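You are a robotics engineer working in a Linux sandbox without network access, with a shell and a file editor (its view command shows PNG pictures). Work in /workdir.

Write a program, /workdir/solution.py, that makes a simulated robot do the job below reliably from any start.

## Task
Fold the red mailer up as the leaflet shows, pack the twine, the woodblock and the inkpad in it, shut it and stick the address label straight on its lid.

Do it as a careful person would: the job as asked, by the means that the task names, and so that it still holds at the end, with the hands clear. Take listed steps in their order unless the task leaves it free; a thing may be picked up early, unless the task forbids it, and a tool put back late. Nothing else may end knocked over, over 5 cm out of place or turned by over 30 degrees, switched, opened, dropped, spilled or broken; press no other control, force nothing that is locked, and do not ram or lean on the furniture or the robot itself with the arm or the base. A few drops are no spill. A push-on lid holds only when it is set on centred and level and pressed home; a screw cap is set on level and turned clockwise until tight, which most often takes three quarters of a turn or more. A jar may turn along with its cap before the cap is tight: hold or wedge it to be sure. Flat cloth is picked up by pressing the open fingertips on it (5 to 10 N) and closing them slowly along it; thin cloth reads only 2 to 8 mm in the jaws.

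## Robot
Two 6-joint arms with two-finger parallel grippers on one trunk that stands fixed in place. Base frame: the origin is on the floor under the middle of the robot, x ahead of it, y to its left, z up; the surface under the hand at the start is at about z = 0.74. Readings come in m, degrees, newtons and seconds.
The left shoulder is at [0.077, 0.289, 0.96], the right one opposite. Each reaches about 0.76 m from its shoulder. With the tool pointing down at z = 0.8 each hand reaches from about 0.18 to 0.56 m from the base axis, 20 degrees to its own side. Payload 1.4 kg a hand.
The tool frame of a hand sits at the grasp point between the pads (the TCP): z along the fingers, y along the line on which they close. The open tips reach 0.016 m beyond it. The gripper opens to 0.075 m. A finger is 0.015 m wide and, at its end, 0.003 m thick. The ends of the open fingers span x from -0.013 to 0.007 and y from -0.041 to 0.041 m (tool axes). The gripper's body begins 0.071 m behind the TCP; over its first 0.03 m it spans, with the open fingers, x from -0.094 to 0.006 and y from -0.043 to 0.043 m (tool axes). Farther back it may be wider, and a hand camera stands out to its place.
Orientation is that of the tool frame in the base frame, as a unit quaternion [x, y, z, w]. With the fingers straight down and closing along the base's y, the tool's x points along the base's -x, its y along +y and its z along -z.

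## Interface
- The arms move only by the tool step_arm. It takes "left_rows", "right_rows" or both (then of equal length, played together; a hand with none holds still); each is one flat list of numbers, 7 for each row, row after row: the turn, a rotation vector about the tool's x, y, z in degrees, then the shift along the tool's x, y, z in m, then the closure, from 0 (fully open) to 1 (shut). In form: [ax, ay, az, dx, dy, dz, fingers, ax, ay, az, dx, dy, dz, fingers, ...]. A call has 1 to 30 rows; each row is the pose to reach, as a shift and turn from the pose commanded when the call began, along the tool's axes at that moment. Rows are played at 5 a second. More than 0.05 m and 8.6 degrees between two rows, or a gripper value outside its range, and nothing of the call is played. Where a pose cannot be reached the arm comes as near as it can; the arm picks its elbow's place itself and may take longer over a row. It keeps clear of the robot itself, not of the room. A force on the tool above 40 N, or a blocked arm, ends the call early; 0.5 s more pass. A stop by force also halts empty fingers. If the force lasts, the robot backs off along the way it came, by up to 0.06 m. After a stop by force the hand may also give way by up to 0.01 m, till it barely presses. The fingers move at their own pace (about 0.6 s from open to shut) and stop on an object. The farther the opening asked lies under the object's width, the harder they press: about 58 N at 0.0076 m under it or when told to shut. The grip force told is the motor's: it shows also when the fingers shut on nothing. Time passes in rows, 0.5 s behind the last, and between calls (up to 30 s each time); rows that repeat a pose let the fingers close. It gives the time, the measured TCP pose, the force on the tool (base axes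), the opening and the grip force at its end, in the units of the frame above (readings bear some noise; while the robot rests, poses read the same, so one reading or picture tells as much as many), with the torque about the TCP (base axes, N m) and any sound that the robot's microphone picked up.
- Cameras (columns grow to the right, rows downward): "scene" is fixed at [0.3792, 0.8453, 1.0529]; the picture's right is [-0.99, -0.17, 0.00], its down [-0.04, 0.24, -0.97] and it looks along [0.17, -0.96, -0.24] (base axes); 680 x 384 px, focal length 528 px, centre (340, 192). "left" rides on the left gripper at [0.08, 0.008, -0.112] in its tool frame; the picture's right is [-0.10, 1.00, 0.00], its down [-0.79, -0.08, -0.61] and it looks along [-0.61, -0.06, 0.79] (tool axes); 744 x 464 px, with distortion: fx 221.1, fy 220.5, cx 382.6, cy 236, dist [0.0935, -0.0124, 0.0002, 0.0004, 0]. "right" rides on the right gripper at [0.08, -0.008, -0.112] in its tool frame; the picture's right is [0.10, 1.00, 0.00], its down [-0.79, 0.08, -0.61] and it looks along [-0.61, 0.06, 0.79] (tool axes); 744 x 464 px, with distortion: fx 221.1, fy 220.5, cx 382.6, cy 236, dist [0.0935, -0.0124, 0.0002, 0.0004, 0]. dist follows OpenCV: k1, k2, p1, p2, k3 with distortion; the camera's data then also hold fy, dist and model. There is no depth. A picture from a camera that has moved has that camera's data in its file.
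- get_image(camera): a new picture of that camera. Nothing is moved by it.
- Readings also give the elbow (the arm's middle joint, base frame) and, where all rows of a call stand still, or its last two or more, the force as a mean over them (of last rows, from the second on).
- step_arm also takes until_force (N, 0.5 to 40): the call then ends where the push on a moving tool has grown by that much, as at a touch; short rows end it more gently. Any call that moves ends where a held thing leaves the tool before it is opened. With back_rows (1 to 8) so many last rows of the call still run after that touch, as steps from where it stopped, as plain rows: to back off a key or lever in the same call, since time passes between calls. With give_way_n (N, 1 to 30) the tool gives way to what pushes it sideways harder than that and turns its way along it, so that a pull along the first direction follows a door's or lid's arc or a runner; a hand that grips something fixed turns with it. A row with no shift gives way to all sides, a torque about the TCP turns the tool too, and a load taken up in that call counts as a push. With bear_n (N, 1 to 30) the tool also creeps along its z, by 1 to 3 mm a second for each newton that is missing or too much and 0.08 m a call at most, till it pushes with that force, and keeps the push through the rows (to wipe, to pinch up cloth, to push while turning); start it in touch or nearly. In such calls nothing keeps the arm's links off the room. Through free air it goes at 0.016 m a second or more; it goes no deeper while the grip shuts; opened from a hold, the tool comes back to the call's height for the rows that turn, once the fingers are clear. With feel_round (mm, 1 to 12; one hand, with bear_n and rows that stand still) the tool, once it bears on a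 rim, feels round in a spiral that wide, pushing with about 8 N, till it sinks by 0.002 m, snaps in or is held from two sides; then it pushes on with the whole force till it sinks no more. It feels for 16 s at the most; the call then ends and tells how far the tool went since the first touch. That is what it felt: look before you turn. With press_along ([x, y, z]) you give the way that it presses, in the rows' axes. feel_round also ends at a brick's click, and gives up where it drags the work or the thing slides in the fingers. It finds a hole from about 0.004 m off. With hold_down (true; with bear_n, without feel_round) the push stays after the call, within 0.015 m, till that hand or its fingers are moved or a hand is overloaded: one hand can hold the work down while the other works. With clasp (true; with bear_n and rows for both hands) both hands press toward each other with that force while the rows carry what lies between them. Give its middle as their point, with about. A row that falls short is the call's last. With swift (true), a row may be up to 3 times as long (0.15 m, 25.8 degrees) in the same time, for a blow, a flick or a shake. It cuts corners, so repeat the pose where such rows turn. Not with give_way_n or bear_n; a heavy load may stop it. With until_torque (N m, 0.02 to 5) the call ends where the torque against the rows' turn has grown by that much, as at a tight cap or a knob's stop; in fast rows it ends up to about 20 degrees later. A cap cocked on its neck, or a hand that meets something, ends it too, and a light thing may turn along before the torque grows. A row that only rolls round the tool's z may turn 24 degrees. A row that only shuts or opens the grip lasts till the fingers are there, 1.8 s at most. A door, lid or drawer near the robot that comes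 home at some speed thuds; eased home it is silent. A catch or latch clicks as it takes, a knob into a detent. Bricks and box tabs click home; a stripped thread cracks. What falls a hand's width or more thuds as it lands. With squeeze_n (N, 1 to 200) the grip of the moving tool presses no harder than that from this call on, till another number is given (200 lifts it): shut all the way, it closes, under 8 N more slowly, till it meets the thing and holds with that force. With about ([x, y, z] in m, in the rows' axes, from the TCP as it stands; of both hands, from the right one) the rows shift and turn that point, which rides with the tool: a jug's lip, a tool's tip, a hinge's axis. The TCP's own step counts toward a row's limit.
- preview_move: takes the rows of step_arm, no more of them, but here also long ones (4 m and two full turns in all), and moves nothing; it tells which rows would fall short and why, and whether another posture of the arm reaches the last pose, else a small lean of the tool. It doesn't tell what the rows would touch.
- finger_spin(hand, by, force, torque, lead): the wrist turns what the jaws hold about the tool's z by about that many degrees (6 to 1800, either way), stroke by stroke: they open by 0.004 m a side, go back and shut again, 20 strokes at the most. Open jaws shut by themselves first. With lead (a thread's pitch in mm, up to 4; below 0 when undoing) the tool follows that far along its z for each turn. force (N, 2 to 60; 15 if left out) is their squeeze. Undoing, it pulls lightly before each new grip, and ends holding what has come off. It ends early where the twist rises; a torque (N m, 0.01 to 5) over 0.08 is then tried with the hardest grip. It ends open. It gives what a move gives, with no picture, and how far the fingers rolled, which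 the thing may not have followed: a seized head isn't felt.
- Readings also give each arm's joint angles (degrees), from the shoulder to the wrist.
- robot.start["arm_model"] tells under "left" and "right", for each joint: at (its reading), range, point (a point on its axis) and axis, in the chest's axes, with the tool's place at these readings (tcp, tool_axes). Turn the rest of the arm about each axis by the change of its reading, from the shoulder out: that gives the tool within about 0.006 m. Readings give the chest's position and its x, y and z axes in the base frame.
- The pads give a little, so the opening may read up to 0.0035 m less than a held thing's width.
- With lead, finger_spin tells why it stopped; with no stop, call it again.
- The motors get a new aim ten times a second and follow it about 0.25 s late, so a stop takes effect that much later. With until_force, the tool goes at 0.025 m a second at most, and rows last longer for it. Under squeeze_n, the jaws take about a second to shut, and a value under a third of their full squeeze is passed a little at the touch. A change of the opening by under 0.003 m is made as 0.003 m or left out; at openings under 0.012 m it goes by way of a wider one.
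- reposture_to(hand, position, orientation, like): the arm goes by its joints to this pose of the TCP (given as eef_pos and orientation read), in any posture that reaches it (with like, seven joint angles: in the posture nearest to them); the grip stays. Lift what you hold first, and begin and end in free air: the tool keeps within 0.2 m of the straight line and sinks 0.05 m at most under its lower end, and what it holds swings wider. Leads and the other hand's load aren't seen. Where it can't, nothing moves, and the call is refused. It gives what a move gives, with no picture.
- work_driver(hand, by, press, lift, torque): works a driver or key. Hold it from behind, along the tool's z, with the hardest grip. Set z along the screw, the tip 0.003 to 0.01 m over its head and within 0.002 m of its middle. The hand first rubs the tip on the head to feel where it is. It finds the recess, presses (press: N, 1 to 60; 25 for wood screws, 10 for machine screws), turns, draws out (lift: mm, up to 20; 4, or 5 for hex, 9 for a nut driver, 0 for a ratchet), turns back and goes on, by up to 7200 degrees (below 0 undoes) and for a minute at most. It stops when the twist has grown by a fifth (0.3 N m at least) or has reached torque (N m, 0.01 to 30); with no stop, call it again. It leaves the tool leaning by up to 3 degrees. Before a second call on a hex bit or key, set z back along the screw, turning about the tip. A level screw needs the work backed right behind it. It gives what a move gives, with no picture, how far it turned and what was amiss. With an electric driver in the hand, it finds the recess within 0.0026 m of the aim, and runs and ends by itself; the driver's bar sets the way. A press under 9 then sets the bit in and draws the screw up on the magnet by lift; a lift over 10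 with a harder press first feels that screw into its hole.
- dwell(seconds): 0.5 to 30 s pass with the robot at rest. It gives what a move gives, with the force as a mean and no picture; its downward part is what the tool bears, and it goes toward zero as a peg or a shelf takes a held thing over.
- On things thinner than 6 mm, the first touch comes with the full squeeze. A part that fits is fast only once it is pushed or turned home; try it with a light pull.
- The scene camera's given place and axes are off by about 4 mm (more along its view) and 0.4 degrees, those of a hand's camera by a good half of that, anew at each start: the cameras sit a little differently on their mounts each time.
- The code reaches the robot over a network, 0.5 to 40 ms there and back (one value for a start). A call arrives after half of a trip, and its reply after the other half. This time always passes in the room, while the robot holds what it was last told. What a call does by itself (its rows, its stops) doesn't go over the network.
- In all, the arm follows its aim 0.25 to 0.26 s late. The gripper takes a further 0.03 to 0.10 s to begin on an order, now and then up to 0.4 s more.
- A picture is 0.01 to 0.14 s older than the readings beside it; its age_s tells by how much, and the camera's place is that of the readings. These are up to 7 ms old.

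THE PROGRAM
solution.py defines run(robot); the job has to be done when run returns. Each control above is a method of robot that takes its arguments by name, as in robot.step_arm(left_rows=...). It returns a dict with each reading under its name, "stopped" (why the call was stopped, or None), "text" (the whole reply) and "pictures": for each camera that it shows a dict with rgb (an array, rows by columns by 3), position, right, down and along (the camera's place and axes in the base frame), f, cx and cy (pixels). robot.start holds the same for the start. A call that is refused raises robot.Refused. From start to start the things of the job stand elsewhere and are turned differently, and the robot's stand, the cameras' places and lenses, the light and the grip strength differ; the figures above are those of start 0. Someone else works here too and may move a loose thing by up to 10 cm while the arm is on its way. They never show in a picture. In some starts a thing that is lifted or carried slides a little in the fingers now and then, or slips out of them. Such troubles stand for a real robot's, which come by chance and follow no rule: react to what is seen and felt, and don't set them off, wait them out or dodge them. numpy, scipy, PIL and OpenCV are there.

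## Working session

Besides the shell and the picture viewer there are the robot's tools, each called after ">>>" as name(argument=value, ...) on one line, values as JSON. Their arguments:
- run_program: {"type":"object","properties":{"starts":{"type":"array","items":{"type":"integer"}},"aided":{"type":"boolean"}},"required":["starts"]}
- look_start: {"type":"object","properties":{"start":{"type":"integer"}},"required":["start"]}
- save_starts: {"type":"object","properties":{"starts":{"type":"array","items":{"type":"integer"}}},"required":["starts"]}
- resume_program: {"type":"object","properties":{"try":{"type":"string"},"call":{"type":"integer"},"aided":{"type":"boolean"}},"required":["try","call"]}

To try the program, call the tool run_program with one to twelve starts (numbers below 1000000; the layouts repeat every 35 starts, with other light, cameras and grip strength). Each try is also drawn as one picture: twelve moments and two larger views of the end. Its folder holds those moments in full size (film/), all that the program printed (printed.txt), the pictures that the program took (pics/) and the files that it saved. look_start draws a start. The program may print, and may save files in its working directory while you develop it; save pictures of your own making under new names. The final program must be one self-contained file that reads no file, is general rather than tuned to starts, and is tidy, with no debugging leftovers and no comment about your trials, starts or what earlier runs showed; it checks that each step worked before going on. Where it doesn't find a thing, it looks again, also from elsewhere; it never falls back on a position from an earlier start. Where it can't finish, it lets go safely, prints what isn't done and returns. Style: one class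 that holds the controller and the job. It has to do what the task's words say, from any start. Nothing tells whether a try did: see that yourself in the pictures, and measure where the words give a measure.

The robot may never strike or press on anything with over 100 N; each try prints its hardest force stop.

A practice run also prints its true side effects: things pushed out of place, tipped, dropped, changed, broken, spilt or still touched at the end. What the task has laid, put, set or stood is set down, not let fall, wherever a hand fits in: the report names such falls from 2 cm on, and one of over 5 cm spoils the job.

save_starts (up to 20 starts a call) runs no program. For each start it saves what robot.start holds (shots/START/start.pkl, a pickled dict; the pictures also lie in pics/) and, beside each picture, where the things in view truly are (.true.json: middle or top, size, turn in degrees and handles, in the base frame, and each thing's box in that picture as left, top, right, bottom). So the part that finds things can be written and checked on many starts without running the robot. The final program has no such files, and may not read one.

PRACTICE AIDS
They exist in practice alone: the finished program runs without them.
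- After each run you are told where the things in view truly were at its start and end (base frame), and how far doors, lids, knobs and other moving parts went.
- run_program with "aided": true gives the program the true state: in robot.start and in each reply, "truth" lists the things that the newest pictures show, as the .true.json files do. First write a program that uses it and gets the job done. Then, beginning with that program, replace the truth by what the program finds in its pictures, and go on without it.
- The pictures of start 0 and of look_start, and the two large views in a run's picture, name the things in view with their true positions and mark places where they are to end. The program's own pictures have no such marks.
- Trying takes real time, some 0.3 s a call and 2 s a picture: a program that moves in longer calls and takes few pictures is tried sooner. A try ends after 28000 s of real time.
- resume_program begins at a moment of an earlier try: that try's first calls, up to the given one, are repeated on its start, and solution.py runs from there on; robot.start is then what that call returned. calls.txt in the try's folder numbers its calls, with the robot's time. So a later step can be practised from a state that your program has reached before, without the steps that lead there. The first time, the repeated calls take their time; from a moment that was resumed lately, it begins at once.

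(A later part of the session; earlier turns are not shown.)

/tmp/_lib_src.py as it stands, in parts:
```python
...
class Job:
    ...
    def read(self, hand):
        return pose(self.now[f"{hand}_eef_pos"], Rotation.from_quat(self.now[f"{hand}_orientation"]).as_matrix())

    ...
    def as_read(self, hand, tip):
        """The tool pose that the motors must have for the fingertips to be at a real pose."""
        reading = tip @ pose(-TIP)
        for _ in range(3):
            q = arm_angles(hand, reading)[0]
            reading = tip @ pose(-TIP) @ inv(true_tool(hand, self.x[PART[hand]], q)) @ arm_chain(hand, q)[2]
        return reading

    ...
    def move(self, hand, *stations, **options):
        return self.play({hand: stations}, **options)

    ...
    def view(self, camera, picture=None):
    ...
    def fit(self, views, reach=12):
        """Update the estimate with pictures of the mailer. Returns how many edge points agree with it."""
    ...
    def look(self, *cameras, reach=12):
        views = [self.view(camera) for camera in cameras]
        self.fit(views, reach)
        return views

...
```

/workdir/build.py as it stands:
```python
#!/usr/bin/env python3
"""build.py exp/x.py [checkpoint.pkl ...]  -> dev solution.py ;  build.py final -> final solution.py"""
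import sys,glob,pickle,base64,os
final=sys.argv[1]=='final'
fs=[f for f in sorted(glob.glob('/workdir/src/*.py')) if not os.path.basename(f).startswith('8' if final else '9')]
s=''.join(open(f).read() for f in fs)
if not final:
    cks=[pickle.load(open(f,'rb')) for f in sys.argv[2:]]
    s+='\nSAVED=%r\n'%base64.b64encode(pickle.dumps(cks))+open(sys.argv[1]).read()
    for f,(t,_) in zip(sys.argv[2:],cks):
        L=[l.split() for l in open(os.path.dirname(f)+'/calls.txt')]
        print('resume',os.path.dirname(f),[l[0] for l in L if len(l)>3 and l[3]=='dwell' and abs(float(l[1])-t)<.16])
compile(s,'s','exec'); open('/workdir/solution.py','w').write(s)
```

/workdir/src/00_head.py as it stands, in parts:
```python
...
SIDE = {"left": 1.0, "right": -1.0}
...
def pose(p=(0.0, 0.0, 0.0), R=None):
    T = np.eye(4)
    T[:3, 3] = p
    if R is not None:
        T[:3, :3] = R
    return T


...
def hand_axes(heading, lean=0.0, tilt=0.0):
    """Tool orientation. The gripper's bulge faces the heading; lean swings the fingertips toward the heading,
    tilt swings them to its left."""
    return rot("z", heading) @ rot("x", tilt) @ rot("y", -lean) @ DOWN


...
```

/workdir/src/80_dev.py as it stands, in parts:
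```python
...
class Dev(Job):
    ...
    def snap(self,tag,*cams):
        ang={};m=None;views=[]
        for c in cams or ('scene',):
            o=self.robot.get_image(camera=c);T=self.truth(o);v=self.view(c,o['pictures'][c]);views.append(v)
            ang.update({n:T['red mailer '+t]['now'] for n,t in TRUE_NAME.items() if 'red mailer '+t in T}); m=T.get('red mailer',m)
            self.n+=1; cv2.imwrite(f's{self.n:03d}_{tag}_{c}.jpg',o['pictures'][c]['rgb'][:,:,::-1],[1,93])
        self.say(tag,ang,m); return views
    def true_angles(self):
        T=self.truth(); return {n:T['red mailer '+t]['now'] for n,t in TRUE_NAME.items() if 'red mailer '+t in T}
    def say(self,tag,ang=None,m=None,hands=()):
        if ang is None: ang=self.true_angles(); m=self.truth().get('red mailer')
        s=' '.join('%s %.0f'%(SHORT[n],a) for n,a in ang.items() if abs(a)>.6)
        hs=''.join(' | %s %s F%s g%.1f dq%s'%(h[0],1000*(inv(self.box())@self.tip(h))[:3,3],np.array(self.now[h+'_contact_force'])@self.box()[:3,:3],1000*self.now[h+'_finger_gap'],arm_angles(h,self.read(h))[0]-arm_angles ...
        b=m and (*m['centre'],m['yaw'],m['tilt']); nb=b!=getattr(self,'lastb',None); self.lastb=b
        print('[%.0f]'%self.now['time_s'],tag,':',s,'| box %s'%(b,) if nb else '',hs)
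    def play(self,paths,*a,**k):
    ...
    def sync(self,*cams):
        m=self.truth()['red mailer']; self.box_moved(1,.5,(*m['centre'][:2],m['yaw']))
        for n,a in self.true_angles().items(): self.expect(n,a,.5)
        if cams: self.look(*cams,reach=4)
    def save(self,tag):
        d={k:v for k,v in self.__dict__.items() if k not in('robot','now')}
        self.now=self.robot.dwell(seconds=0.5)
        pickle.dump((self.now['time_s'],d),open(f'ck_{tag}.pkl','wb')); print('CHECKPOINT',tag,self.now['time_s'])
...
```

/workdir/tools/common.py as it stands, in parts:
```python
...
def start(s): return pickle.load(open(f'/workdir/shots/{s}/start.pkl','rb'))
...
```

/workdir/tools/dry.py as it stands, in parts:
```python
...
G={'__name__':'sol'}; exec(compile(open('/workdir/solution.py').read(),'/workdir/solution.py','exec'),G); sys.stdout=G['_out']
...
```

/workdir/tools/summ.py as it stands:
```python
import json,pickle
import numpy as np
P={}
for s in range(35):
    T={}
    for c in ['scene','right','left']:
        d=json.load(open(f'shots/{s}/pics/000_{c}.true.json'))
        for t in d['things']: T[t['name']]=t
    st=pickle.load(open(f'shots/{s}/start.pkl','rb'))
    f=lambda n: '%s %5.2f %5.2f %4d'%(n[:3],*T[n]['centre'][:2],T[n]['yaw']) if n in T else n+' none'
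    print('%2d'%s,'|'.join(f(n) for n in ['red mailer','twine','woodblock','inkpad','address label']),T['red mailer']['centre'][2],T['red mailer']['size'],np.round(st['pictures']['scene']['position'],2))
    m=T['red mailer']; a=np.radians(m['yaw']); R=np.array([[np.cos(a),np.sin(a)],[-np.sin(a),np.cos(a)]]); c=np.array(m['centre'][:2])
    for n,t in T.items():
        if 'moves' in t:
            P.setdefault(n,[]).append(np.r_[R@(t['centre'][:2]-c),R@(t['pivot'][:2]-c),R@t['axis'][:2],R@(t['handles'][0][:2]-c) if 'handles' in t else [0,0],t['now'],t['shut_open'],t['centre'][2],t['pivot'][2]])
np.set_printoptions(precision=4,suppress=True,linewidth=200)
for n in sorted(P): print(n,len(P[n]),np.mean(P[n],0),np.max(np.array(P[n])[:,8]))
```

View /workdir/start0/pics/000_scene.png

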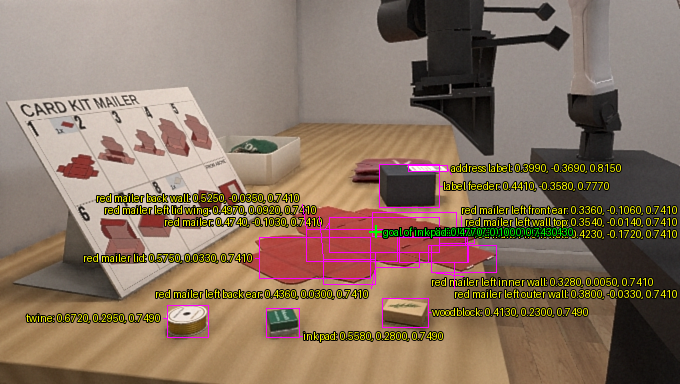

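```bash
cd /workdir && ls runs view tools exp; ls runs/009_start25; cat last.sh; cat tools/sheet.py; cat tools/dry.py; cat exp/e3.py; python3 tools/summ.py | head -50
```

```text
exp:
cal_part.py
calib.py
e1.py
e2.py
e3.py
fit2.pkl
fit25.pkl
fit29.pkl
fit3.pkl

runs:
003_start2
005_start2
005_start25
005_start29
005_start3
006_start2
007_start2
008_start25
009_start25
010_start25

tools:
armfit.py
common.py
dry.py
fit0.py
kin.py
lib.py
outl.py
sheet.py
summ.py

view:
a.jpg
b.jpg
scenes0.jpg
scenes1.jpg
scenes2.jpg
calls.txt
ck_placed.pkl
film
film.png
log.txt
pics
printed.txt
solution.py
#!/bin/bash
cd /workdir; R=$(ls -d runs/* | sort | tail -1); rm -f L; ln -s $R L; echo $R; cat $R/log.txt | sed 's/  */ /g'
import sys
from PIL import Image, ImageDraw
# usage: sheet.py out cols scale files...
out,cols,sc=sys.argv[1],int(sys.argv[2]),float(sys.argv[3]); fs=sys.argv[4:]
ims=[]
for f in fs:
    crop=None
    if ':' in f: f,c=f.split(':'); crop=[int(x) for x in c.split(',')]
    m=Image.open(f).convert('RGB')
    if crop: m=m.crop(crop)
    m=m.resize((int(m.width*sc),int(m.height*sc)),Image.LANCZOS)
    ImageDraw.Draw(m).text((3,3),f.split('/')[-1],fill=(0,255,0))
    ims.append(m)
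w=max(m.width for m in ims);h=max(m.height for m in ims)
W=Image.new('RGB',(w*cols,h*((len(ims)+cols-1)//cols)))
for i,m in enumerate(ims): W.paste(m,((i%cols)*w,(i//cols)*h))
W.save(out,quality=92)
"""Kinematic dry run of solution.py (no pictures): reach and self collision only."""
import sys,pickle,numpy as np,base64
G={'__name__':'sol'}; exec(compile(open('/workdir/solution.py').read(),'/workdir/solution.py','exec'),G); sys.stdout=G['_out']
class R:
    def __init__(s): s.start=pickle.load(open('/workdir/shots/25/start.pkl','rb')); s.t=0
    def step_arm(s,**k):
        s.t+=len(k.get('left_rows') or k.get('right_rows'))/35+.5; return dict(s.start,time_s=s.t,text='time_s')
    def dwell(s,seconds): return dict(s.start,time_s=s.t)
D=G['Dev'];j=D(R()); S=pickle.loads(base64.b64decode(G['SAVED']))
if S: j.robot.t,d=S[0]; j.__dict__.update(d)
D.truth=lambda s,o=None:{'red mailer':dict(centre=[.436,0,.741],yaw=-109)};D.view=lambda *a:0
D.read=lambda s,h:s.cmd[h]; D.sync=D.snap=D.look=D.say=D.save=D.fit=lambda *a,**k:[]
G['experiment'](j); print('dry ok',j.robot.t)
TAIL=60
def park(h): return pose([0.27,0.36*SIDE[h],0.93],hand_axes(-40*SIDE[h]))
def calib(j):
    m=j.truth()['red mailer']; j.box_moved(10,3,(*m['centre'][:2],m['yaw']))
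    print(j.fit([j.view(c,p) for c,p in j.robot.start['pictures'].items()],32))
    c=np.array([.385,0,.7415])
    for h in HANDS:
        s=SIDE[h]
        j.move(OTHER[h],park(OTHER[h]))
        for dx,dy,z,head,lean,tilt in [(0,.07,.12,-60,15,0),(.08,.2,.09,-100,5,-15),(-.02,.16,.09,-80,40,10),(.1,.05,.05,-40,35,0),(.05,0,.05,0,15,-20),(-.05,0,.04,-45,-10,0),(0,.02,.04,-110,20,25),(-.03,.12,.09,-10,0,15)]:
            T=pose(c+[dx,s*dy,z],hand_axes(s*head,lean,s*tilt))
            j.move(h,T,None); a=j.tip(h); n=j.fit([j.view(h)],20)
            print(h,n,1000*(j.tip(h)-a)[:3,3])
        print(j.x[PART[h]])
    print(j.x[44:56])
def experiment(j):
    calib(j); at=j.at
    j.move('right',at([0,30,30],120,10),at([0,30,-3],120,10),None); j.say('press',hands=['right'])
    G=pose([.40,0,.7415],rot('z',-90))
    j.move('right',G@inv(j.box())@at([0,30,-3],120,10),None,speed=.05); j.say('slid',hands=['right'])
    j.box_moved(5,3,(.40,0,-90))
    j.move('right',at([0,30,30],120,10),at([100,20,100],150,10),None); j.look('right','scene',reach=20); print(j.x[50:56])
    j.move('left',at([-150,20,100],30),None); j.look('left'); print(j.x[50:56])
    j.save('placed')
 0 red  0.47 -0.10  -37|twi  0.67  0.29   90|woo  0.41  0.23  170|ink  0.56  0.28  117|add  0.40 -0.37  -76 0.741 [0.176, 0.113, 0.003] [0.38 0.85 1.05]
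 1 red  0.52 -0.02   70|twi  0.35  0.20 -174|woo  0.51  0.26  132|ink  0.31  0.29  155|add  0.38 -0.31 -119 0.741 [0.176, 0.113, 0.003] [0.21 0.87 1.15]
 2 red  0.36 -0.05  -87|twi  0.53  0.30   71|woo  0.65  0.16 -138|ink  0.42  0.22  -46|add  0.48 -0.29 -107 0.741 [0.176, 0.113, 0.003] [0.27 0.84 1.06]
 3 red  0.36 -0.12  -93|twi  0.27  0.15 -117|woo  0.40  0.21  101|ink  0.56  0.12   58|add  0.49 -0.40  -98 0.741 [0.176, 0.113, 0.003] [ 0.54 -0.95  1.07]
 4 red  0.32 -0.04  -15|twi  0.48  0.33 -108|woo  0.35  0.34 -159|ink  0.57  0.11  -79|add  0.25 -0.39  -96 0.741 [0.176, 0.113, 0.003] [ 0.24 -1.02  1.1 ]
 5 red  0.47 -0.14  129|twi  0.43  0.23  -64|woo  0.54  0.14  140|ink  0.38  0.13  113|add  0.59 -0.44  -78 0.741 [0.176, 0.113, 0.003] [-0.23 -1.12  1.12]
 6 red  0.38 -0.02  124|twi  0.59  0.32  -79|woo  0.35  0.27   63|ink  0.46  0.26 -124|add  0.30 -0.33 -124 0.741 [0.176, 0.113, 0.003] [-0.09 -1.1   1.38]
 7 red  0.52 -0.20   38|twi  0.71  0.09  -27|woo  0.55  0.24   62|ink  0.65  0.21   66|add  0.68 -0.42 -129 0.741 [0.176, 0.113, 0.003] [-0.   -0.77  1.06]
 8 red  0.47 -0.07 -114|twi  0.41  0.15  -34|woo  0.57  0.28 -128|ink  0.77  0.21  106|add  0.65 -0.36  -66 0.741 [0.176, 0.113, 0.003] [ 0.32 -0.83  1.23]
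 9 red  0.55 -0.07  115|twi  0.73  0.19  -88|woo  0.60  0.17   47|ink  0.40  0.17  -62|add  0.44 -0.44 -129 0.741 [0.176, 0.113, 0.003] [-0.01 -0.79  1.22]
10 red  0.48 -0.07 -125|twi  0.46  0.28   -7|woo  0.43  0.14  -48|ink  0.56  0.20   75|add  0.40 -0.32 -127 0.741 [0.176, 0.113, 0.003] [-0.14 -1.01  1.3 ]
11 red  0.48 -0.04  -52|twi  0.27  0.21  -70|woo  0.45  0.23  -10|ink  0.25  0.02   88|add  0.50 -0.40 -128 0.741 [0.176, 0.113, 0.003] [0.03 0.74 1.2 ]
12 red  0.38 -0.04  157|twi  0.50  0.13 -179|woo  0.33  0.23    2|ink  0.48  0.21  -24|add  0.51 -0.40 -116 0.741 [0.176, 0.113, 0.003] [0.13 1.04 1.14]
13 red  0.29 -0.14 -119|twi  0.54 -0.02 -108|woo  0.37  0.11   52|ink  0.44  0.08  -92|add  0.35 -0.44 -123 0.741 [0.176, 0.113, 0.003] [0.27 0.95 1.24]
14 red  0.48 -0.16  -60|twi  0.35  0.14   -9|woo  0.58  0.11  179|ink  0.51  0.10  143|add  0.41 -0.54  -88 0.741 [0.176, 0.113, 0.003] [-0.03 -0.93  1.22]
15 red  0.33 -0.11  -71|twi  0.54  0.23    7|woo  0.22  0.21  -35|ink  0.41  0.17 -168|add  0.36 -0.44  -98 0.741 [0.176, 0.113, 0.003] [ 0.32 -1.01  1.07]
16 red  0.42 -0.11 -118|twi  0.29  0.22   23|woo  0.37  0.16  -63|ink  0.47  0.18 -129|add  0.56 -0.45  -78 0.741 [0.176, 0.113, 0.003] [ 0.2  -0.93  1.18]
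17 red  0.49 -0.11  107|twi  0.34  0.07  -17|woo  0.42  0.19  118|ink  0.58  0.11 -151|add  0.43 -0.41 -119 0.741 [0.176, 0.113, 0.003] [ 0.24 -0.86  1.22]
18 red  0.41 -0.10   -5|twi  0.26  0.17  -22|woo  0.31  0.25   77|ink  0.53  0.23  -88|add  0.52 -0.43  -65 0.741 [0.176, 0.113, 0.003] [ 0.11 -0.91  1.22]
19 red  0.28 -0.03  -83|twi  0.47  0.23   43|woo  0.22  0.26  157|ink  0.59  0.17  124|add  0.44 -0.32  -82 0.741 [0.176, 0.113, 0.003] [0.33 0.8  1.11]
20 red  0.34 -0.21  -93|twi  0.48  0.13 -164|woo  0.26  0.13  -42|ink  0.42  0.07  165|add  0.24 -0.47 -110 0.741 [0.176, 0.113, 0.003] [ 0.09 -1.03  1.08]
21 red  0.37 -0.09   70|twi  0.55  0.15 -103|woo  0.33  0.17   78|ink  0.58  0.23  177|add  0.52 -0.39  -55 0.741 [0.176, 0.113, 0.003] [0.27 0.93 1.07]
22 red  0.47 -0.12   -4|twi  0.61  0.22    1|woo  0.33  0.16  -15|ink  0.36  0.24   68|add  0.46 -0.44  -90 0.741 [0.176, 0.113, 0.003] [-0.01  0.66  1.21]
23 red  0.37 -0.07 -170|twi  0.34  0.20  -93|woo  0.48  0.18  -18|ink  0.45  0.29  175|add  0.44 -0.41  -72 0.741 [0.176, 0.113, 0.003] [0.04 0.93 1.08]
24 red  0.41  0.14 -126|twi  0.35  0.36 -175|woo  0.44  0.34   27|ink  0.65  0.29  146|add  0.33 -0.22 -119 0.741 [0.176, 0.113, 0.003] [-0.04  0.77  1.27]
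25 red  0.44  0.00 -109|twi  0.38  0.25 -106|woo  0.51  0.27    9|ink  0.49  0.34  -96|add  0.41 -0.37  -74 0.741 [0.176, 0.113, 0.003] [ 0.2  -0.81  1.31]
26 red  0.42  0.08  -61|twi  0.22  0.31  142|woo  0.43  0.37   90|ink  0.43  0.29  -20|add  0.51 -0.26  -63 0.741 [0.176, 0.113, 0.003] [ 0.14 -1.17  1.13]
27 red  0.38  0.08 -177|twi  0.58  0.36  -31|woo  0.51  0.27   25|ink  0.39  0.37   90|add  0.35 -0.31  -83 0.741 [0.176, 0.113, 0.003] [-0.03  0.76  1.21]
28 red  0.44 -0.16  -82|twi  0.63  0.04  131|woo  0.48  0.13  166|ink  0.36  0.18 -108|add  0.54 -0.39 -119 0.741 [0.176, 0.113, 0.003] [ 0.23 -0.94  1.29]
29 red  0.41  0.03  -65|twi  0.32  0.32 -155|woo  0.56  0.35 -114|ink  0.40  0.29 -105|add  0.40 -0.34  -68 0.741 [0.176, 0.113, 0.003] [0.18 0.87 1.12]
30 red  0.47 -0.10  160|twi  0.61  0.22  -46|woo  0.30  0.09 -105|ink  0.46  0.08  -74|add  0.60 -0.32  -93 0.741 [0.176, 0.113, 0.003] [ 0.   -1.08  1.29]
31 red  0.37 -0.04 -108|twi  0.28  0.30  108|woo  0.55  0.12  161|ink  0.64  0.29  -36|add  0.45 -0.35  -50 0.741 [0.176, 0.113, 0.003] [ 0.2  -0.86  1.09]
32 red  0.44 -0.08  -82|twi  0.58  0.24 -139|woo  0.38  0.23  100|ink  0.50  0.16 -128|add  0.56 -0.47  -79 0.741 [0.176, 0.113, 0.003] [0.51 1.28 1.31]
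33 red  0.28 -0.24 -103|twi  0.42  0.03   81|woo  0.30  0.05   85|ink  0.48 -0.09 -172|add  0.08 -0.59 -140 0.741 [0.176, 0.113, 0.003] [0.56 0.72 1.14]
34 red  0.52 -0.22  -36|twi  0.47  0.08 -114|woo  0.34  0.05   92|ink  0.40  0.14 -178|add  0.32 -0.52  -77 0.741 [0.176, 0.113, 0.003] [-0.05 -0.95  1.12]
red mailer back wall 33 [-0.0002  0.0856 -0.0002  0.0564  1.0006  0.0014  0.      0.      0.     90.      0.      0.741   0.741 ] -0.0
red mailer front wall 23 [ 0.     -0.0852 -0.     -0.0566 -1.0003 -0.0021  0.      0.      0.     90.      0.      0.741   0.741 ] 0.0
red mailer left back ear 21 [-0.1102  0.0838 -0.0851  0.0859 -0.002   1.001  -0.1297  0.0799  0.     90.      0.      0.741   0.741 ] 0.0
red mailer left front ear 23 [-0.1096 -0.0845 -0.0848 -0.0864 -0.0028  1.0005 -0.1292 -0.0806  0.     90.      0.      0.741   0.741 ] -0.0
red mailer left inner wall 17 [-0.1818 -0.0005 -0.1532 -0.0004 -0.0019  1.001  -0.2024 -0.0004  0.     90.      0.      0.741   0.741 ] 0.0
red mailer left lid wing 16 [-0.0985  0.17   -0.0773  0.1676 -0.0016  1.0011 -0.1183  0.1818  0.     90.      0.      0.741   0.741 ] 0.0
red mailer left outer wall 28 [-0.1176 -0.0004 -0.0884 -0.0002 -0.0026  1.0005  0.      0.      0.     90.      0.      0.741   0.741 ] -0.0
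red mailer left wall top 20 [-0.15   -0.0004 -0.1463 -0.0004 -0.0019  1.0006  0.      0.      0.     90.      0.      0.741   0.741 ] 0.0
red mailer lid 16 [-0.0004  0.1694 -0.0004  0.1142  1.0015  0.0014  0.      0.      0.     90.      0.      0.741   0.741 ] -0.0
red mailer right back ear 22 [ 0.1096  0.0843  0.0846  0.0863  0.001  -1.0004  0.1291  0.0804  0.     90.      0.      0.741   0.741 ] 0.0
red mailer right front ear 23 [ 0.1097 -0.0841  0.0849 -0.0862  0.0009 -1.0001  0.1293 -0.0802  0.     90.      0.      0.741   0.741 ] -0.0
red mailer right inner wall 18 [ 0.1814  0.0003  0.1529  0.0003  0.0009 -1.0002  0.2024  0.0003  0.     90.      0.      0.741   0.741 ] 0.0
red mailer right lid wing 18 [ 0.0979  0.1704  0.0767  0.1678  0.0011 -1.001   0.1176  0.1822  0.     90.      0.      0.741   0.741 ] 0.0
red mailer right outer wall 27 [ 0.1173  0.0001  0.0881 -0.      0.0011 -1.0002  0.      0.      0.     90.      0.      0.741   0.741 ] -0.0
red mailer right wall top 24 [ 0.1497  0.0002  0.1462  0.0002  0.001  -1.0004  0.      0.      0.     90.      0.      0.741   0.741 ] 0.0
```

```bash
cd /workdir && python3 - <<'E'
import re
for f in ('exp/cal_part.py','exp/e2.py'):
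    s=open(f).read()
    s=s.replace("print(j.fit([j.view(c,p) for c,p in j.robot.start['pictures'].items()],32))","j.look('scene',reach=12)")
    open(f,'w').write(s)
E
./build.py exp/e2.py runs/009_start25/ck_placed.pkl
```

```text
resume runs/009_start25 ['42']
```

>>> resume_program(try="runs/009_start25", call=42, aided=true)

```text
start 25: the program ran to its end; ended at 156 s after 75 calls; force stops 0; side effects: kit box is still touched; picture: runs/011_start25/film.png
truly, at the start (base frame, m): red mailer middle [0.436, 0.001, 0.741], turned -109.0 degrees; twine middle [0.38, 0.253, 0.749], turned -106.0 degrees; red mailer inside top [0.44, 0.0, 0.743], turned -109.0 degrees; woodblock middle [0.511, 0.273, 0.749], turned 9.0 degrees; inkpad middle [0.488, 0.34, 0.749], turned -96.0 degrees; address label middle [0.412, -0.366, 0.815], turned -74.0 degrees; red mailer right front ear middle [0.322, -0.076, 0.741], turned to -0.0 degrees (shut 90.0, open 0.0); red mailer right outer wall middle [0.399, -0.111, 0.741], turned to -0.0 degrees (shut 90.0, open 0.0); red mailer right wall top middle [0.389, -0.141, 0.741], turned to 0.0 degrees (shut 90.0, open 0.0); red mailer front wall middle [0.355, 0.028, 0.741], turned to 0.0 degrees (shut 90.0, open 0.0); red mailer right inner wall middle [0.379, -0.171, 0.741], turned to 0.0 degrees (shut 90.0, open 0.0); red mailer right back ear middle [0.481, -0.13, 0.741], turned to 0.0 degrees (shut 90.0, open 0.0); red mailer back wall middle [0.517, -0.026, 0.741], turned to -0.0 degrees (shut 90.0, open 0.0); red mailer left front ear middle [0.391, 0.132, 0.741], turned to -0.0 degrees (shut 90.0, open 0.0); red mailer left outer wall middle [0.474, 0.112, 0.741], turned to -0.0 degrees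 (shut 90.0, open 0.0); red mailer right lid wing middle [0.567, -0.146, 0.741], turned to 0.0 degrees (shut 90.0, open 0.0)
truly, at the end (base frame, m): red mailer middle [0.418, 0.01, 0.741], turned -109.0 degrees; twine middle [0.38, 0.253, 0.749], turned -106.0 degrees; red mailer inside top [0.422, 0.008, 0.743], turned -109.0 degrees; woodblock middle [0.511, 0.273, 0.749], turned 9.0 degrees; inkpad middle [0.488, 0.34, 0.749], turned -96.0 degrees; address label middle [0.412, -0.366, 0.815], turned -74.0 degrees; red mailer front wall middle [0.338, 0.037, 0.742], turned to 0.0 degrees (shut 90.0, open 0.0); red mailer right outer wall middle [0.381, -0.102, 0.742], turned to 0.0 degrees (shut 90.0, open 0.0); red mailer right back ear middle [0.463, -0.121, 0.742], turned to 0.0 degrees (shut 90.0, open 0.0); red mailer back wall middle [0.5, -0.018, 0.741], turned to 0.0 degrees (shut 90.0, open 0.0); red mailer left front ear middle [0.374, 0.141, 0.742], turned to 0.0 degrees (shut 90.0, open 0.0); red mailer right wall top middle [0.37, -0.132, 0.742], turned to 0.0 degrees (shut 90.0, open 0.0); red mailer right inner wall middle [0.36, -0.162, 0.742], turned to 0.0 degrees (shut 90.0, open 0.0); red mailer right front ear middle [0.303, -0.067, 0.742], turned to 0.0 degrees (shut 90.0, open 0.0); red mailer right lid wing middle [0.548, -0.138, 0.742], turned to 0.0 degrees (shut 90.0, open 0.0); red mailer lid middle [0.579, -0.045, 0.742], turned to -0.0 degrees (shut 90.0, open 0.0)
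truly, parts that move: red mailer right front ear turns from 90 (shut) to 0 (open) degrees: -0 at the start, -0 to -0 on the way, 0 at the end; red mailer right outer wall turns from 90 (shut) to 0 (open) degrees: -0 at the start, -0 to -0 on the way, 0 at the end; red mailer right wall top turns from 90 (shut) to 0 (open) degrees: 0 at the start, 0 to 0 on the way, 0 at the end; red mailer front wall turns from 90 (shut) to 0 (open) degrees: 0 at the start, 0 to 0.1 on the way, 0 at the end; red mailer right inner wall turns from 90 (shut) to 0 (open) degrees: 0 at the start, 0 to 0 on the way, 0 at the end; red mailer right back ear turns from 90 (shut) to 0 (open) degrees: 0 at the start, 0 to 0 on the way, 0 at the end; red mailer back wall turns from 90 (shut) to 0 (open) degrees: -0 at the start, -0 to -0 on the way, 0 at the end; red mailer left front ear turns from 90 (shut) to 0 (open) degrees: -0 at the start, -0 to -0 on the way, 0 at the end
ECKPOINT front 155.7
real 117
```

```bash
cd /workdir && ./last.sh; ls L
```

```text
runs/011_start25
[98] press : | box (0.418, 0.006, 0.741, -107.0, 0) | r [ 2.5 30.3 1.1] F[ 2.2 -2.3 6.8] g74.8 dq[-0.2 -0.3 -0.3 1.1 -0. 0.1]
[99] slid : | box (0.416, 0.007, 0.741, -107.0, 0) | r [-5.1 26.7 2.1] F[-1.1 4. 5.9] g74.8 dq[-0.3 -0.5 -0.2 -2.4 1.4 0.2]
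[103] wait : | box (0.416, 0.008, 0.741, -107.0, 0) | r [-5.2 26.6 2. ] F[-1.2 4.1 6.4] g74.8 dq[-0.2 -0.3 -0.5 -2.1 1.5 0.3]
[104] harder : | r [-4.9 26.5 1.3] F[-0.8 4.3 11.4] g74.7 dq[-0.2 -1.1 -0. -2.1 1.5 0.2]
[105] more : | r [-9.9 28.6 1.2] F[3.1 1.9 9.5] g74.8 dq[-0.2 -0.6 -0.8 -2.6 1.2 0.4]
CHECKPOINT placed 108.6
[111] a : | box (0.415, 0.007, 0.741, -107.0, 0) 
[112] hold : | box (0.415, 0.008, 0.741, -107.0, 0) | r [55.4 29.3 0.7] F[ 3.5 -0.7 8.7] g0.0 dq[-0.4 -0.7 -0.2 1.2 -1.1 -0.2]
[113] z0 : | l [ -43.7 -124.2 0.7] F[ 0.6 -0.3 2.2] g0.0 dq[ 0.4 -0.3 0.3 0. 0. 0.6]
[114] z-2 : | l [ -44.7 -123.7 -1.7] F[ 0.4 -3.5 5. ] g0.0 dq[ 0.1 -0.2 0.1 0.3 -0.2 0.4]
[115] y-116 z-1 : | l [ -44.7 -119.1 -1.1] F[-0.8 -1.1 1.9] g0.0 dq[ 0.3 -0.2 0.1 0.5 -0.1 0.6]
[116] y-110 z-1 : | l [ -45.5 -114.7 -1.6] F[ 0.3 -5. 5.3] g0.0 dq[ 0.2 -0.2 0.1 1. -0.3 0.6]
[117] y-102 z0 : | box (0.416, 0.008, 0.741, -107.0, 0) | l [ -46.1 -113.9 -1.8] F[ 1.3 -6.4 7.1] g0.0 dq[ 0.4 -0.4 0.1 2.6 -1. 1.1]
[118] y-101 z5 : | box (0.418, 0.009, 0.741, -109.0, 0) | l [ -44.9 -105.7 2.6] F[ 1.6 0.1 -1.5] g0.0 dq[ 0.1 0. 0.3 0.4 -0.7 0.3]
[119] y-100 z12 : | l [ -44. -102. 10.7] F[ 1. -0.3 -1.2] g0.0 dq[ 0. -0.1 0.4 -0.3 -0.6 0.1]
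[120] y-98 z20 : | l [-43.1 -99.3 19.8] F[ 0.2 -0.1 -0.9] g0.0 dq[ 0.2 -0.1 0. 0.1 -0.3 0.2]
[121] y-95 z20 : | l [-43.4 -95.8 21. ] F[-0.1 -1.9 0.1] g0.0 dq[ 0.1 -0.4 0.2 -0. -0.3 0.1]
[121] b : 
[122] push y-95 : | l [-43.4 -95.8 21. ] F[-0.7 -1.1 0.7] g0.0 dq[ 0.1 -0.4 0.2 -0. -0.3 0.1]
[123] back : 
[125] push y-75 : | l [-45.2 -73.8 25.6] F[-1.4 -1.7 0.8] g0.0 dq[-0.1 0. -0.1 -0. 0.1 -0.1]
[126] back : 
[128] push y-61 : | l [-44.5 -60.4 31. ] F[ 0.1 -1.2 -0.2] g0.0 dq[ 0.1 -0.1 -0.2 0.1 0.1 0.1]
[130] back : 
[132] push y-45 : | l [-44.7 -44.4 30.8] F[-0.5 -2.7 0.3] g0.0 dq[-0. -0. -0.2 0.2 0. 0.1]
[132] c : 
[134] back : 
[137] push y-25 : | l [-45.2 -26.3 25.4] F[-1.2 -2. 0.5] g0.0 dq[ 0.1 -0.3 0.5 -0.4 0.1 0.2]
[139] back : 
[142] push y-15 : | l [-43.6 -15. 17. ] F[-1.1 -2.3 -0.1] g0.0 dq[ 0.2 -0.3 -0.1 0.2 0.2 0.3]
[144] back : 
[155] d : | box (0.418, 0.01, 0.741, -109.0, 0) 
CHECKPOINT front 155.7
real 117
calls.txt
ck_front.pkl
ck_placed.pkl
film
film.png
log.txt
pics
printed.txt
s001_a_right.jpg
s002_b_left.jpg
s003_b_scene.jpg
s004_c_left.jpg
s005_c_scene.jpg
s006_d_left.jpg
s007_d_scene.jpg
solution.py
```

```bash
cd /workdir && python3 tools/sheet.py view/a.jpg 2 1 L/s002_b_left.jpg L/s003_b_scene.jpg L/s001_a_right.jpg L/s007_d_scene.jpg; ls L/film
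```

```text
00_52s.png
01_59s.png
02_65s.png
03_76s.png
04_89s.png
05_96s.png
06_109s.png
07_115s.png
08_128s.png
09_142s.png
10_155s.png
11_156s.png
```

View /workdir/view/a.jpg

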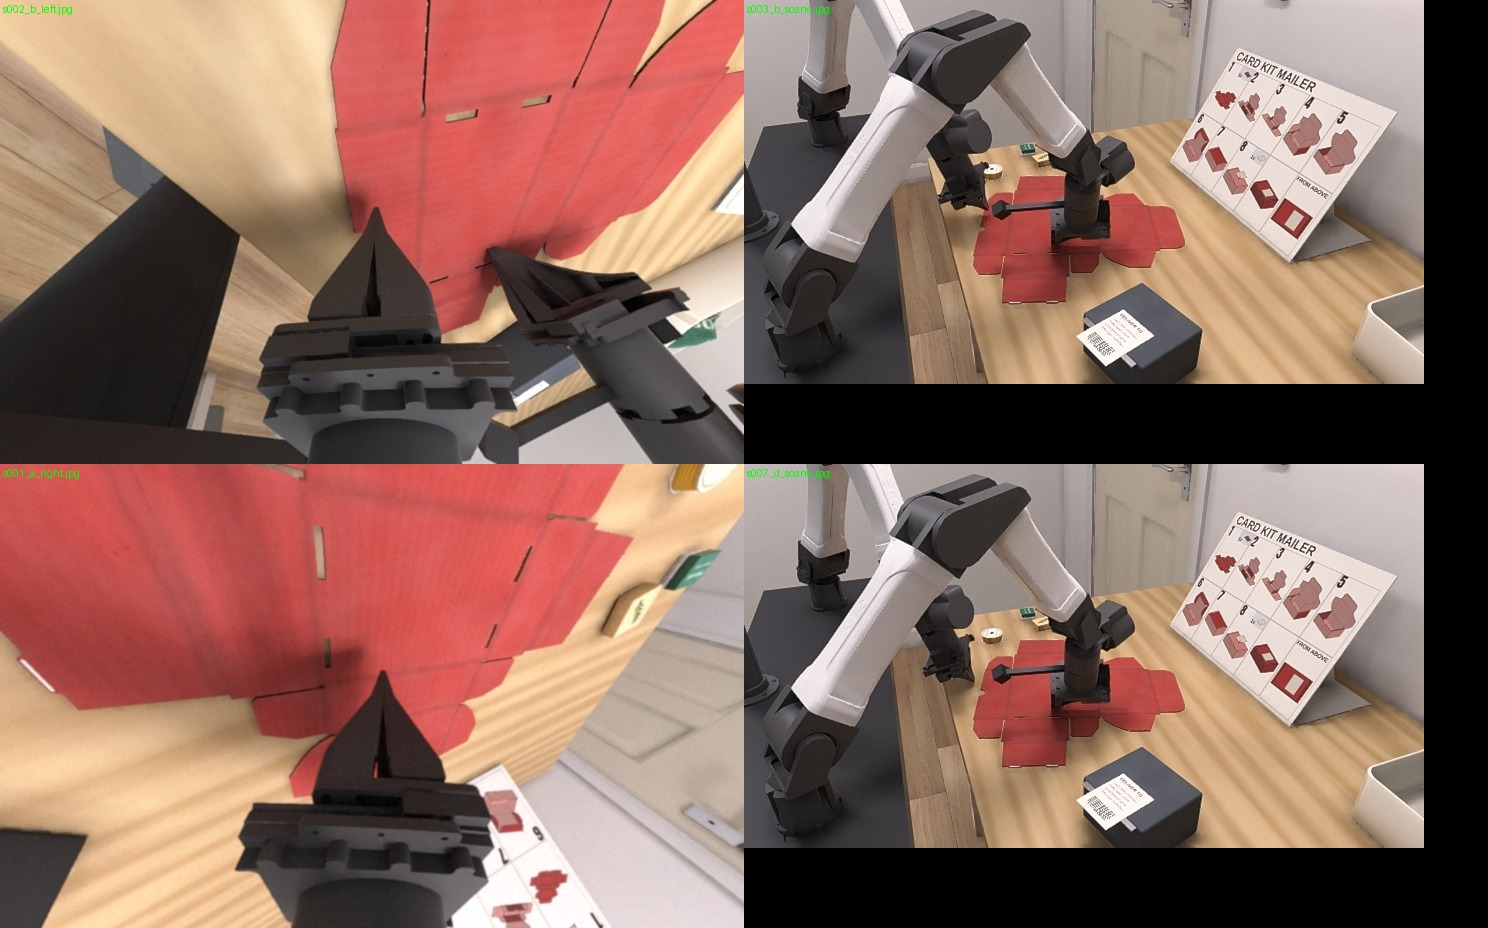

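```bash
cd /workdir && sed -i "s/'%s %.0f'%(SHORT\[n\],a) for n,a in ang.items() if abs(a)>.6/'%s %.1f'%(SHORT[n],a) for n,a in ang.items() if abs(a)>.25/" src/80_dev.py && cat > exp/e4.py <<'E'
TAIL=30
def park(h): return pose([0.27,0.36*SIDE[h],0.93],hand_axes(-40*SIDE[h]))
def experiment(j):
    at=j.at
    j.play({'right':[at([55,30,60],90,0,25),park('right')],'left':[at([-45,-125,40],0,0,20),(at([-45,-85,40],0,0,0),.075)]})
    j.sync('left'); j.snap('a','left')
    j.save('flat')
    def P(yi,zi,g,phi):   # inner tip at (yi,zi), outer tip raised by phi
        return (at([-45,yi-g/2*np.cos(np.radians(phi)),zi+g/2*np.sin(np.radians(phi))],0,0,-phi),g/1000)
    j.move('left',P(-44,-2,75,-2.3),None,speed=.06); j.say('down',hands=['left'])
    for yi,g,phi in ((-46,71,-2.3),(-48,66,-2.3),(-50,63,1),(-52,60,6),(-52,60,12),(-52,60,20),(-52,60,30)):
        j.move('left',P(yi,-3,g,phi),None,speed=.02); j.say('g%d phi%d'%(g,phi),hands=['left'])
    j.snap('b','left','scene')
    j.move('left',P(-44,5,75,30),at([-45,-85,70],0,0,0),None); j.snap('c','left','scene')
E
./build.py exp/e4.py runs/011_start25/ck_front.pkl && python3 tools/dry.py
```

```text
resume runs/011_start25 ['117']Traceback (most recent call last):
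  File "/workdir/tools/dry.py", line 13, in <module>
    G['experiment'](j); print('dry ok',j.robot.t)
    ~~~~~~~~~~~~~~~^^^
  File "/workdir/solution.py", line 596, in experiment
    j.move('left',P(yi,-3,g,phi),None,speed=.02); j.say('g%d phi%d'%(g,phi),hands=['left'])
    ~~~~~~^^^^^^^^^^^^^^^^^^^^^^^^^^^^^^^^^^^^^^
  File "/workdir/solution.py", line 399, in move
    return self.play({hand: stations}, **options)
           ~~~~~~~~~^^^^^^^^^^^^^^^^^^^^^^^^^^^^^
  File "/workdir/solution.py", line 554, in play
    rows={h:self.rows_to(h,st,k.get('speed',.24)) for h,st in paths.items()}; g1=g2=1
            ~~~~~~~~~~~~^^^^^^^^^^^^^^^^^^^^^^^^^
  File "/workdir/solution.py", line 368, in rows_to
    raise Trouble(f"the {hand} arm cannot reach that far")
sol.Trouble: the left arm cannot reach that far
```

```bash
cd /workdir && python3 - <<'E'
s=open('tools/dry.py').read()
s=s.replace("G['experiment'](j)","""import traceback
_rt=G['Job'].rows_to
def rt(s,h,st,sp):
    try: return _rt(s,h,st,sp)
    except G['Trouble']:
        T=[x[0] if isinstance(x,tuple) else x for x in st]; T=[t for t in T if t is not None]
        msg='REACH %s %s %s'%(h,[(G['arm_angles'](h,s.as_read(h,t))[0].round()) for t in T],[f.line for f in traceback.extract_stack() if f.name not in('move','play','rt','<module>','<dictcomp>')][-1][:70])
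        if msg!=getattr(s,'lastmsg',0): print(msg)
        s.lastmsg=msg
        return [(s.as_read(h,T[-1]) if T else s.cmd[h],s.gap[h])]
G['Job'].rows_to=rt
G['experiment'](j)""")
open('tools/dry.py','w').write(s)
E
python3 tools/dry.py
```

```text
REACH left [array([ 39.,  70.,  51.,  88.,  79., -74.])] j.move('left',P(yi,-3,g,phi),None,speed=.02); j.say('g%d phi%d'%(g,phi
REACH left [array([ 39.,  69.,  49.,  90.,  79., -74.]), array([ 44.,  32.,  99.,  50.,  89., -65.])] j.move('left',P(-44,5,75,30),at([-45,-85,70],0,0,0),None); j.snap('c',
dry ok 166.7
```

```bash
cd /workdir && sed -i 's/(-52,60,30)/(-52,60,25)/; s/P(-44,5,75,30)/P(-44,5,75,25)/' exp/e4.py && ./build.py exp/e4.py runs/011_start25/ck_front.pkl && python3 tools/dry.py
```

```text
resume runs/011_start25 ['117']
dry ok 167.9
```

>>> resume_program(try="runs/011_start25", call=117, aided=true)

```text
start 25: the program ran to its end; ended at 170 s after 17 calls; force stops 0; side effects: none; picture: runs/012_start25/film.png
truly, at the start (base frame, m): red mailer middle [0.436, 0.001, 0.741], turned -109.0 degrees; twine middle [0.38, 0.253, 0.749], turned -106.0 degrees; red mailer inside top [0.44, 0.0, 0.743], turned -109.0 degrees; woodblock middle [0.511, 0.273, 0.749], turned 9.0 degrees; inkpad middle [0.488, 0.34, 0.749], turned -96.0 degrees; address label middle [0.412, -0.366, 0.815], turned -74.0 degrees; red mailer right front ear middle [0.322, -0.076, 0.741], turned to -0.0 degrees (shut 90.0, open 0.0); red mailer right outer wall middle [0.399, -0.111, 0.741], turned to -0.0 degrees (shut 90.0, open 0.0); red mailer right wall top middle [0.389, -0.141, 0.741], turned to 0.0 degrees (shut 90.0, open 0.0); red mailer front wall middle [0.355, 0.028, 0.741], turned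 to 0.0 degrees (shut 90.0, open 0.0); red mailer right inner wall middle [0.379, -0.171, 0.741], turned to 0.0 degrees (shut 90.0, open 0.0); red mailer right back ear middle [0.481, -0.13, 0.741], turned to 0.0 degrees (shut 90.0, open 0.0); red mailer back wall middle [0.517, -0.026, 0.741], turned to -0.0 degrees (shut 90.0, open 0.0); red mailer left front ear middle [0.391, 0.132, 0.741], turned to -0.0 degrees (shut 90.0, open 0.0); red mailer left outer wall middle [0.474, 0.112, 0.741], turned to -0.0 degrees (shut 90.0, open 0.0); red mailer right lid wing middle [0.567, -0.146, 0.741], turned to 0.0 degrees (shut 90.0, open 0.0)
truly, at the end (base frame, m): red mailer middle [0.42, 0.009, 0.742], turned -109.0 degrees; twine middle [0.38, 0.253, 0.749], turned -106.0 degrees; red mailer inside top [0.424, 0.008, 0.743], turned -109.0 degrees; woodblock middle [0.511, 0.273, 0.749], turned 9.0 degrees; inkpad middle [0.488, 0.34, 0.749], turned -96.0 degrees; address label middle [0.412, -0.366, 0.815], turned -74.0 degrees; red mailer front wall middle [0.34, 0.037, 0.742], turned to 0.8 degrees (shut 90.0, open 0.0); red mailer left front ear middle [0.377, 0.14, 0.742], turned to 0.0 degrees (shut 90.0, open 0.0); red mailer left outer wall middle [0.459, 0.12, 0.742], turned to 0.1 degrees (shut 90.0, open 0.0); red mailer right front ear middle [0.305, -0.067, 0.742], turned to 0.0 degrees (shut 90.0, open 0.0); red mailer left inner wall middle [0.48, 0.181, 0.742], turned to -0.0 degrees (shut 90.0, open 0.0); red mailer back wall middle [0.501, -0.019, 0.742], turned to -0.0 degrees (shut 90.0, open 0.0); red mailer right outer wall middle [0.382, -0.102, 0.742], turned to 0.0 degrees (shut 90.0, open 0.0); red mailer left back ear middle [0.536,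 0.085, 0.742], turned to 0.1 degrees (shut 90.0, open 0.0); red mailer right wall top middle [0.371, -0.132, 0.742], turned to 0.0 degrees (shut 90.0, open 0.0); red mailer right back ear middle [0.464, -0.122, 0.742], turned to 0.0 degrees (shut 90.0, open 0.0)
truly, parts that move: red mailer right front ear turns from 90 (shut) to 0 (open) degrees: -0 at the start, -0 to -0 on the way, 0 at the end; red mailer right outer wall turns from 90 (shut) to 0 (open) degrees: -0 at the start, -0 to -0 on the way, 0 at the end; red mailer right wall top turns from 90 (shut) to 0 (open) degrees: 0 at the start, 0 to 0 on the way, 0 at the end; red mailer front wall turns from 90 (shut) to 0 (open) degrees: 0 at the start, 0 to 3.4 on the way, 0.8 at the end; red mailer right inner wall turns from 90 (shut) to 0 (open) degrees: 0 at the start, 0 to 0 on the way, 0 at the end; red mailer right back ear turns from 90 (shut) to 0 (open) degrees: 0 at the start, 0 to 0 on the way, 0 at the end; red mailer back wall turns from 90 (shut) to 0 (open) degrees: -0 at the start, -0 to -0 on the way, -0 at the end; red mailer left front ear turns from 90 (shut) to 0 (open) degrees: -0 at the start, -0 to -0 on the way, 0 at the end
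[170] c : front 0.8  
real 18
```

```bash
cd /workdir && ./last.sh; ls L
```

```text
runs/012_start25
[158] a : | box (0.418, 0.01, 0.742, -109.0, 0) 
CHECKPOINT flat 159.4
[161] down : | box (0.418, 0.01, 0.741, -109.0, 0) | l [-44.6 -82.5 -1.1] F[ 1. -2.6 4.2] g74.9 dq[ 0. -0.4 0.1 0.4 -0.2 0.3]
[162] g71 phi-2 : | l [-44.9 -81.6 -1.1] F[ 3.1 -1.5 7.9] g70.8 dq[-0. -0.6 0. 0.4 -0.1 0. ]
[163] g66 phi-2 : | box (0.417, 0.01, 0.742, -109.0, 0) | l [-44.6 -81.1 -1.1] F[-0.7 -2.7 7.5] g66.3 dq[ 0.1 -0.6 0.2 0.1 0.1 0.2]
[164] g63 phi1 : front 3.4 | box (0.418, 0.01, 0.741, -109.0, 0) | l [-44.8 -81.3 0.4] F[ 0.6 -3.6 5.6] g63.7 dq[ 0.1 -0.7 0.4 -0.2 0.2 0.2]
[165] g60 phi6 : front 0.8 | box (0.42, 0.009, 0.742, -109.0, 0) | l [-45.1 -82.1 3.3] F[-0.2 -4.6 6.8] g59.6 dq[ 0.1 -0.5 0.1 0.3 0.2 0.3]
[166] g60 phi12 : front 0.8 | l [-45.3 -82.2 6.6] F[ 0.1 -3. 6. ] g59.6 dq[ 0.1 -0.8 0.6 -0.1 0.2 0.4]
[167] g60 phi20 : front 0.8 | l [-45. -81. 11.3] F[ 1. -2.8 5.8] g59.6 dq[ 0.1 -1. 0.8 -0.1 0.1 0.2]
[168] g60 phi25 : front 0.8 | l [-44.9 -79.7 13.9] F[ 0.6 -2.1 5.4] g59.5 dq[ 0.1 -0.5 -0.1 0.5 0.1 0.3]
[168] b : front 0.8 
[170] c : front 0.8 
real 18
calls.txt
ck_flat.pkl
film
film.png
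log.txt
pics
printed.txt
s008_a_left.jpg
s009_b_left.jpg
s010_b_scene.jpg
s011_c_left.jpg
s012_c_scene.jpg
solution.py
```

```bash
cd /workdir && cat > exp/e4.py <<'E'
TAIL=30
def experiment(j):
    at=j.at
    def P(yi,zi,g,phi,gc=None):   # inner tip at (yi,zi), outer tip raised by phi
        return (at([-45,yi-g/2*np.cos(np.radians(phi)),zi+g/2*np.sin(np.radians(phi))],0,0,-phi),(g if gc is None else gc)/1000)
    def up(tag):
        j.move('left',(None,.075),at([-45,-85,30],0,0,0),squeeze_n=200); j.say(tag); j.sync()
    j.move('left',P(-44,-3,75,-2.3),None,speed=.06)
    j.move('left',P(-50,-5,63.5,-2.3),None,speed=.02); j.say('sq',hands=['left'])
    for phi in (-1,.5,2,3.5,5,7,10,15):
        j.move('left',P(-50,-5,63.5,phi),speed=.02); j.say('A phi%d'%(phi),hands=['left'])
        if phi>3 and j.true_angles()['front']<1.5: break
    up('A')
    if j.true_angles()['front']>2: return
    j.move('left',P(-44,-8,75,-2.3),None,speed=.06)
    j.move('left',P(-50,-8,63.5,-2.3,0),None,speed=.02,squeeze_n=12); j.say('sq',hands=['left'])
    for phi in (-1,.5,2,3.5,5,7,10,15):
        j.move('left',P(-50,-8,63.5,phi,0),speed=.02); j.say('B phi%d'%(phi),hands=['left'])
        if phi>3 and j.true_angles()['front']<1.5: break
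    up('B')
    if j.true_angles()['front']>2: return
    j.move('left',P(-44,-4,75,-2.3),None,P(-50,-5,63.5,-2.3),None,speed=.04)
    j.move('left',P(-52,-5,60,25)); j.say('C',hands=['left'])
    up('C')
E
./build.py exp/e4.py runs/012_start25/ck_flat.pkl
```

```text
resume runs/012_start25 ['121']
```

>>> resume_program(try="runs/012_start25", call=121, aided=true)

```text
start 25: the program ran to its end; ended at 182 s after 20 calls; force stops 0; side effects: none; picture: runs/013_start25/film.png
truly, at the start (base frame, m): red mailer middle [0.436, 0.001, 0.741], turned -109.0 degrees; twine middle [0.38, 0.253, 0.749], turned -106.0 degrees; red mailer inside top [0.44, 0.0, 0.743], turned -109.0 degrees; woodblock middle [0.511, 0.273, 0.749], turned 9.0 degrees; inkpad middle [0.488, 0.34, 0.749], turned -96.0 degrees; address label middle [0.412, -0.366, 0.815], turned -74.0 degrees; red mailer right front ear middle [0.322, -0.076, 0.741], turned to -0.0 degrees (shut 90.0, open 0.0); red mailer right outer wall middle [0.399, -0.111, 0.741], turned to -0.0 degrees (shut 90.0, open 0.0); red mailer right wall top middle [0.389, -0.141, 0.741], turned to 0.0 degrees (shut 90.0, open 0.0); red mailer front wall middle [0.355, 0.028, 0.741], turned to 0.0 degrees (shut 90.0, open 0.0); red mailer right inner wall middle [0.379, -0.171, 0.741], turned to 0.0 degrees (shut 90.0, open 0.0); red mailer right back ear middle [0.481, -0.13, 0.741], turned to 0.0 degrees (shut 90.0, open 0.0); red mailer back wall middle [0.517, -0.026, 0.741], turned to -0.0 degrees (shut 90.0, open 0.0); red mailer left front ear middle [0.391, 0.132, 0.741], turned to -0.0 degrees (shut 90.0, open 0.0); red mailer left outer wall middle [0.474, 0.112, 0.741], turned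 to -0.0 degrees (shut 90.0, open 0.0); red mailer right lid wing middle [0.567, -0.146, 0.741], turned to 0.0 degrees (shut 90.0, open 0.0)
truly, at the end (base frame, m): red mailer middle [0.417, 0.011, 0.742], turned -109.0 degrees; red mailer inside top [0.421, 0.01, 0.743], turned -109.0 degrees; woodblock middle [0.511, 0.273, 0.749], turned 9.0 degrees; inkpad middle [0.488, 0.34, 0.749], turned -96.0 degrees; address label middle [0.412, -0.366, 0.815], turned -74.0 degrees; red mailer front wall middle [0.336, 0.038, 0.743], turned to 2.7 degrees (shut 90.0, open 0.0); red mailer left front ear middle [0.372, 0.142, 0.743], turned to 0.0 degrees (shut 90.0, open 0.0); red mailer left outer wall middle [0.454, 0.122, 0.742], turned to 0.1 degrees (shut 90.0, open 0.0); red mailer right front ear middle [0.302, -0.066, 0.743], turned to 0.0 degrees (shut 90.0, open 0.0); red mailer left inner wall middle [0.475, 0.183, 0.742], turned to -0.0 degrees (shut 90.0, open 0.0); red mailer back wall middle [0.498, -0.016, 0.742], turned to -0.0 degrees (shut 90.0, open 0.0); red mailer left back ear middle [0.532, 0.088, 0.742], turned to 0.1 degrees (shut 90.0, open 0.0); red mailer right outer wall middle [0.379, -0.1, 0.742], turned to 0.1 degrees (shut 90.0, open 0.0); red mailer right wall top middle [0.369, -0.131, 0.742], turned to -0.0 degrees (shut 90.0, open 0.0); red mailer right back ear middle [0.461, -0.12, 0.742], turned to 0.0 degrees (shut 90.0, open 0.0); red mailer right inner wall middle [0.359, -0.161, 0.742], turned to -0.0 degrees (shut 90.0, open 0.0)
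truly, parts that move: red mailer right front ear turns from 90 (shut) to 0 (open) degrees: -0 at the start, -0 to -0 on the way, 0 at the end; red mailer right outer wall turns from 90 (shut) to 0 (open) degrees: -0 at the start, -0 to 0.2 on the way, 0.1 at the end; red mailer right wall top turns from 90 (shut) to 0 (open) degrees: 0 at the start, 0 to 0 on the way, -0 at the end; red mailer front wall turns from 90 (shut) to 0 (open) degrees: 0 at the start, 0 to 13.8 on the way, 2.7 at the end; red mailer right inner wall turns from 90 (shut) to 0 (open) degrees: 0 at the start, 0 to 0 on the way, -0 at the end; red mailer right back ear turns from 90 (shut) to 0 (open) degrees: 0 at the start, 0 to 0 on the way, 0 at the end; red mailer back wall turns from 90 (shut) to 0 (open) degrees: -0 at the start, -0 to -0 on the way, -0 at the end; red mailer left front ear turns from 90 (shut) to 0 (open) degrees: -0 at the start, -0 to -0 on the way, 0 at the end
[182] B : front 2.7  
real 28
```

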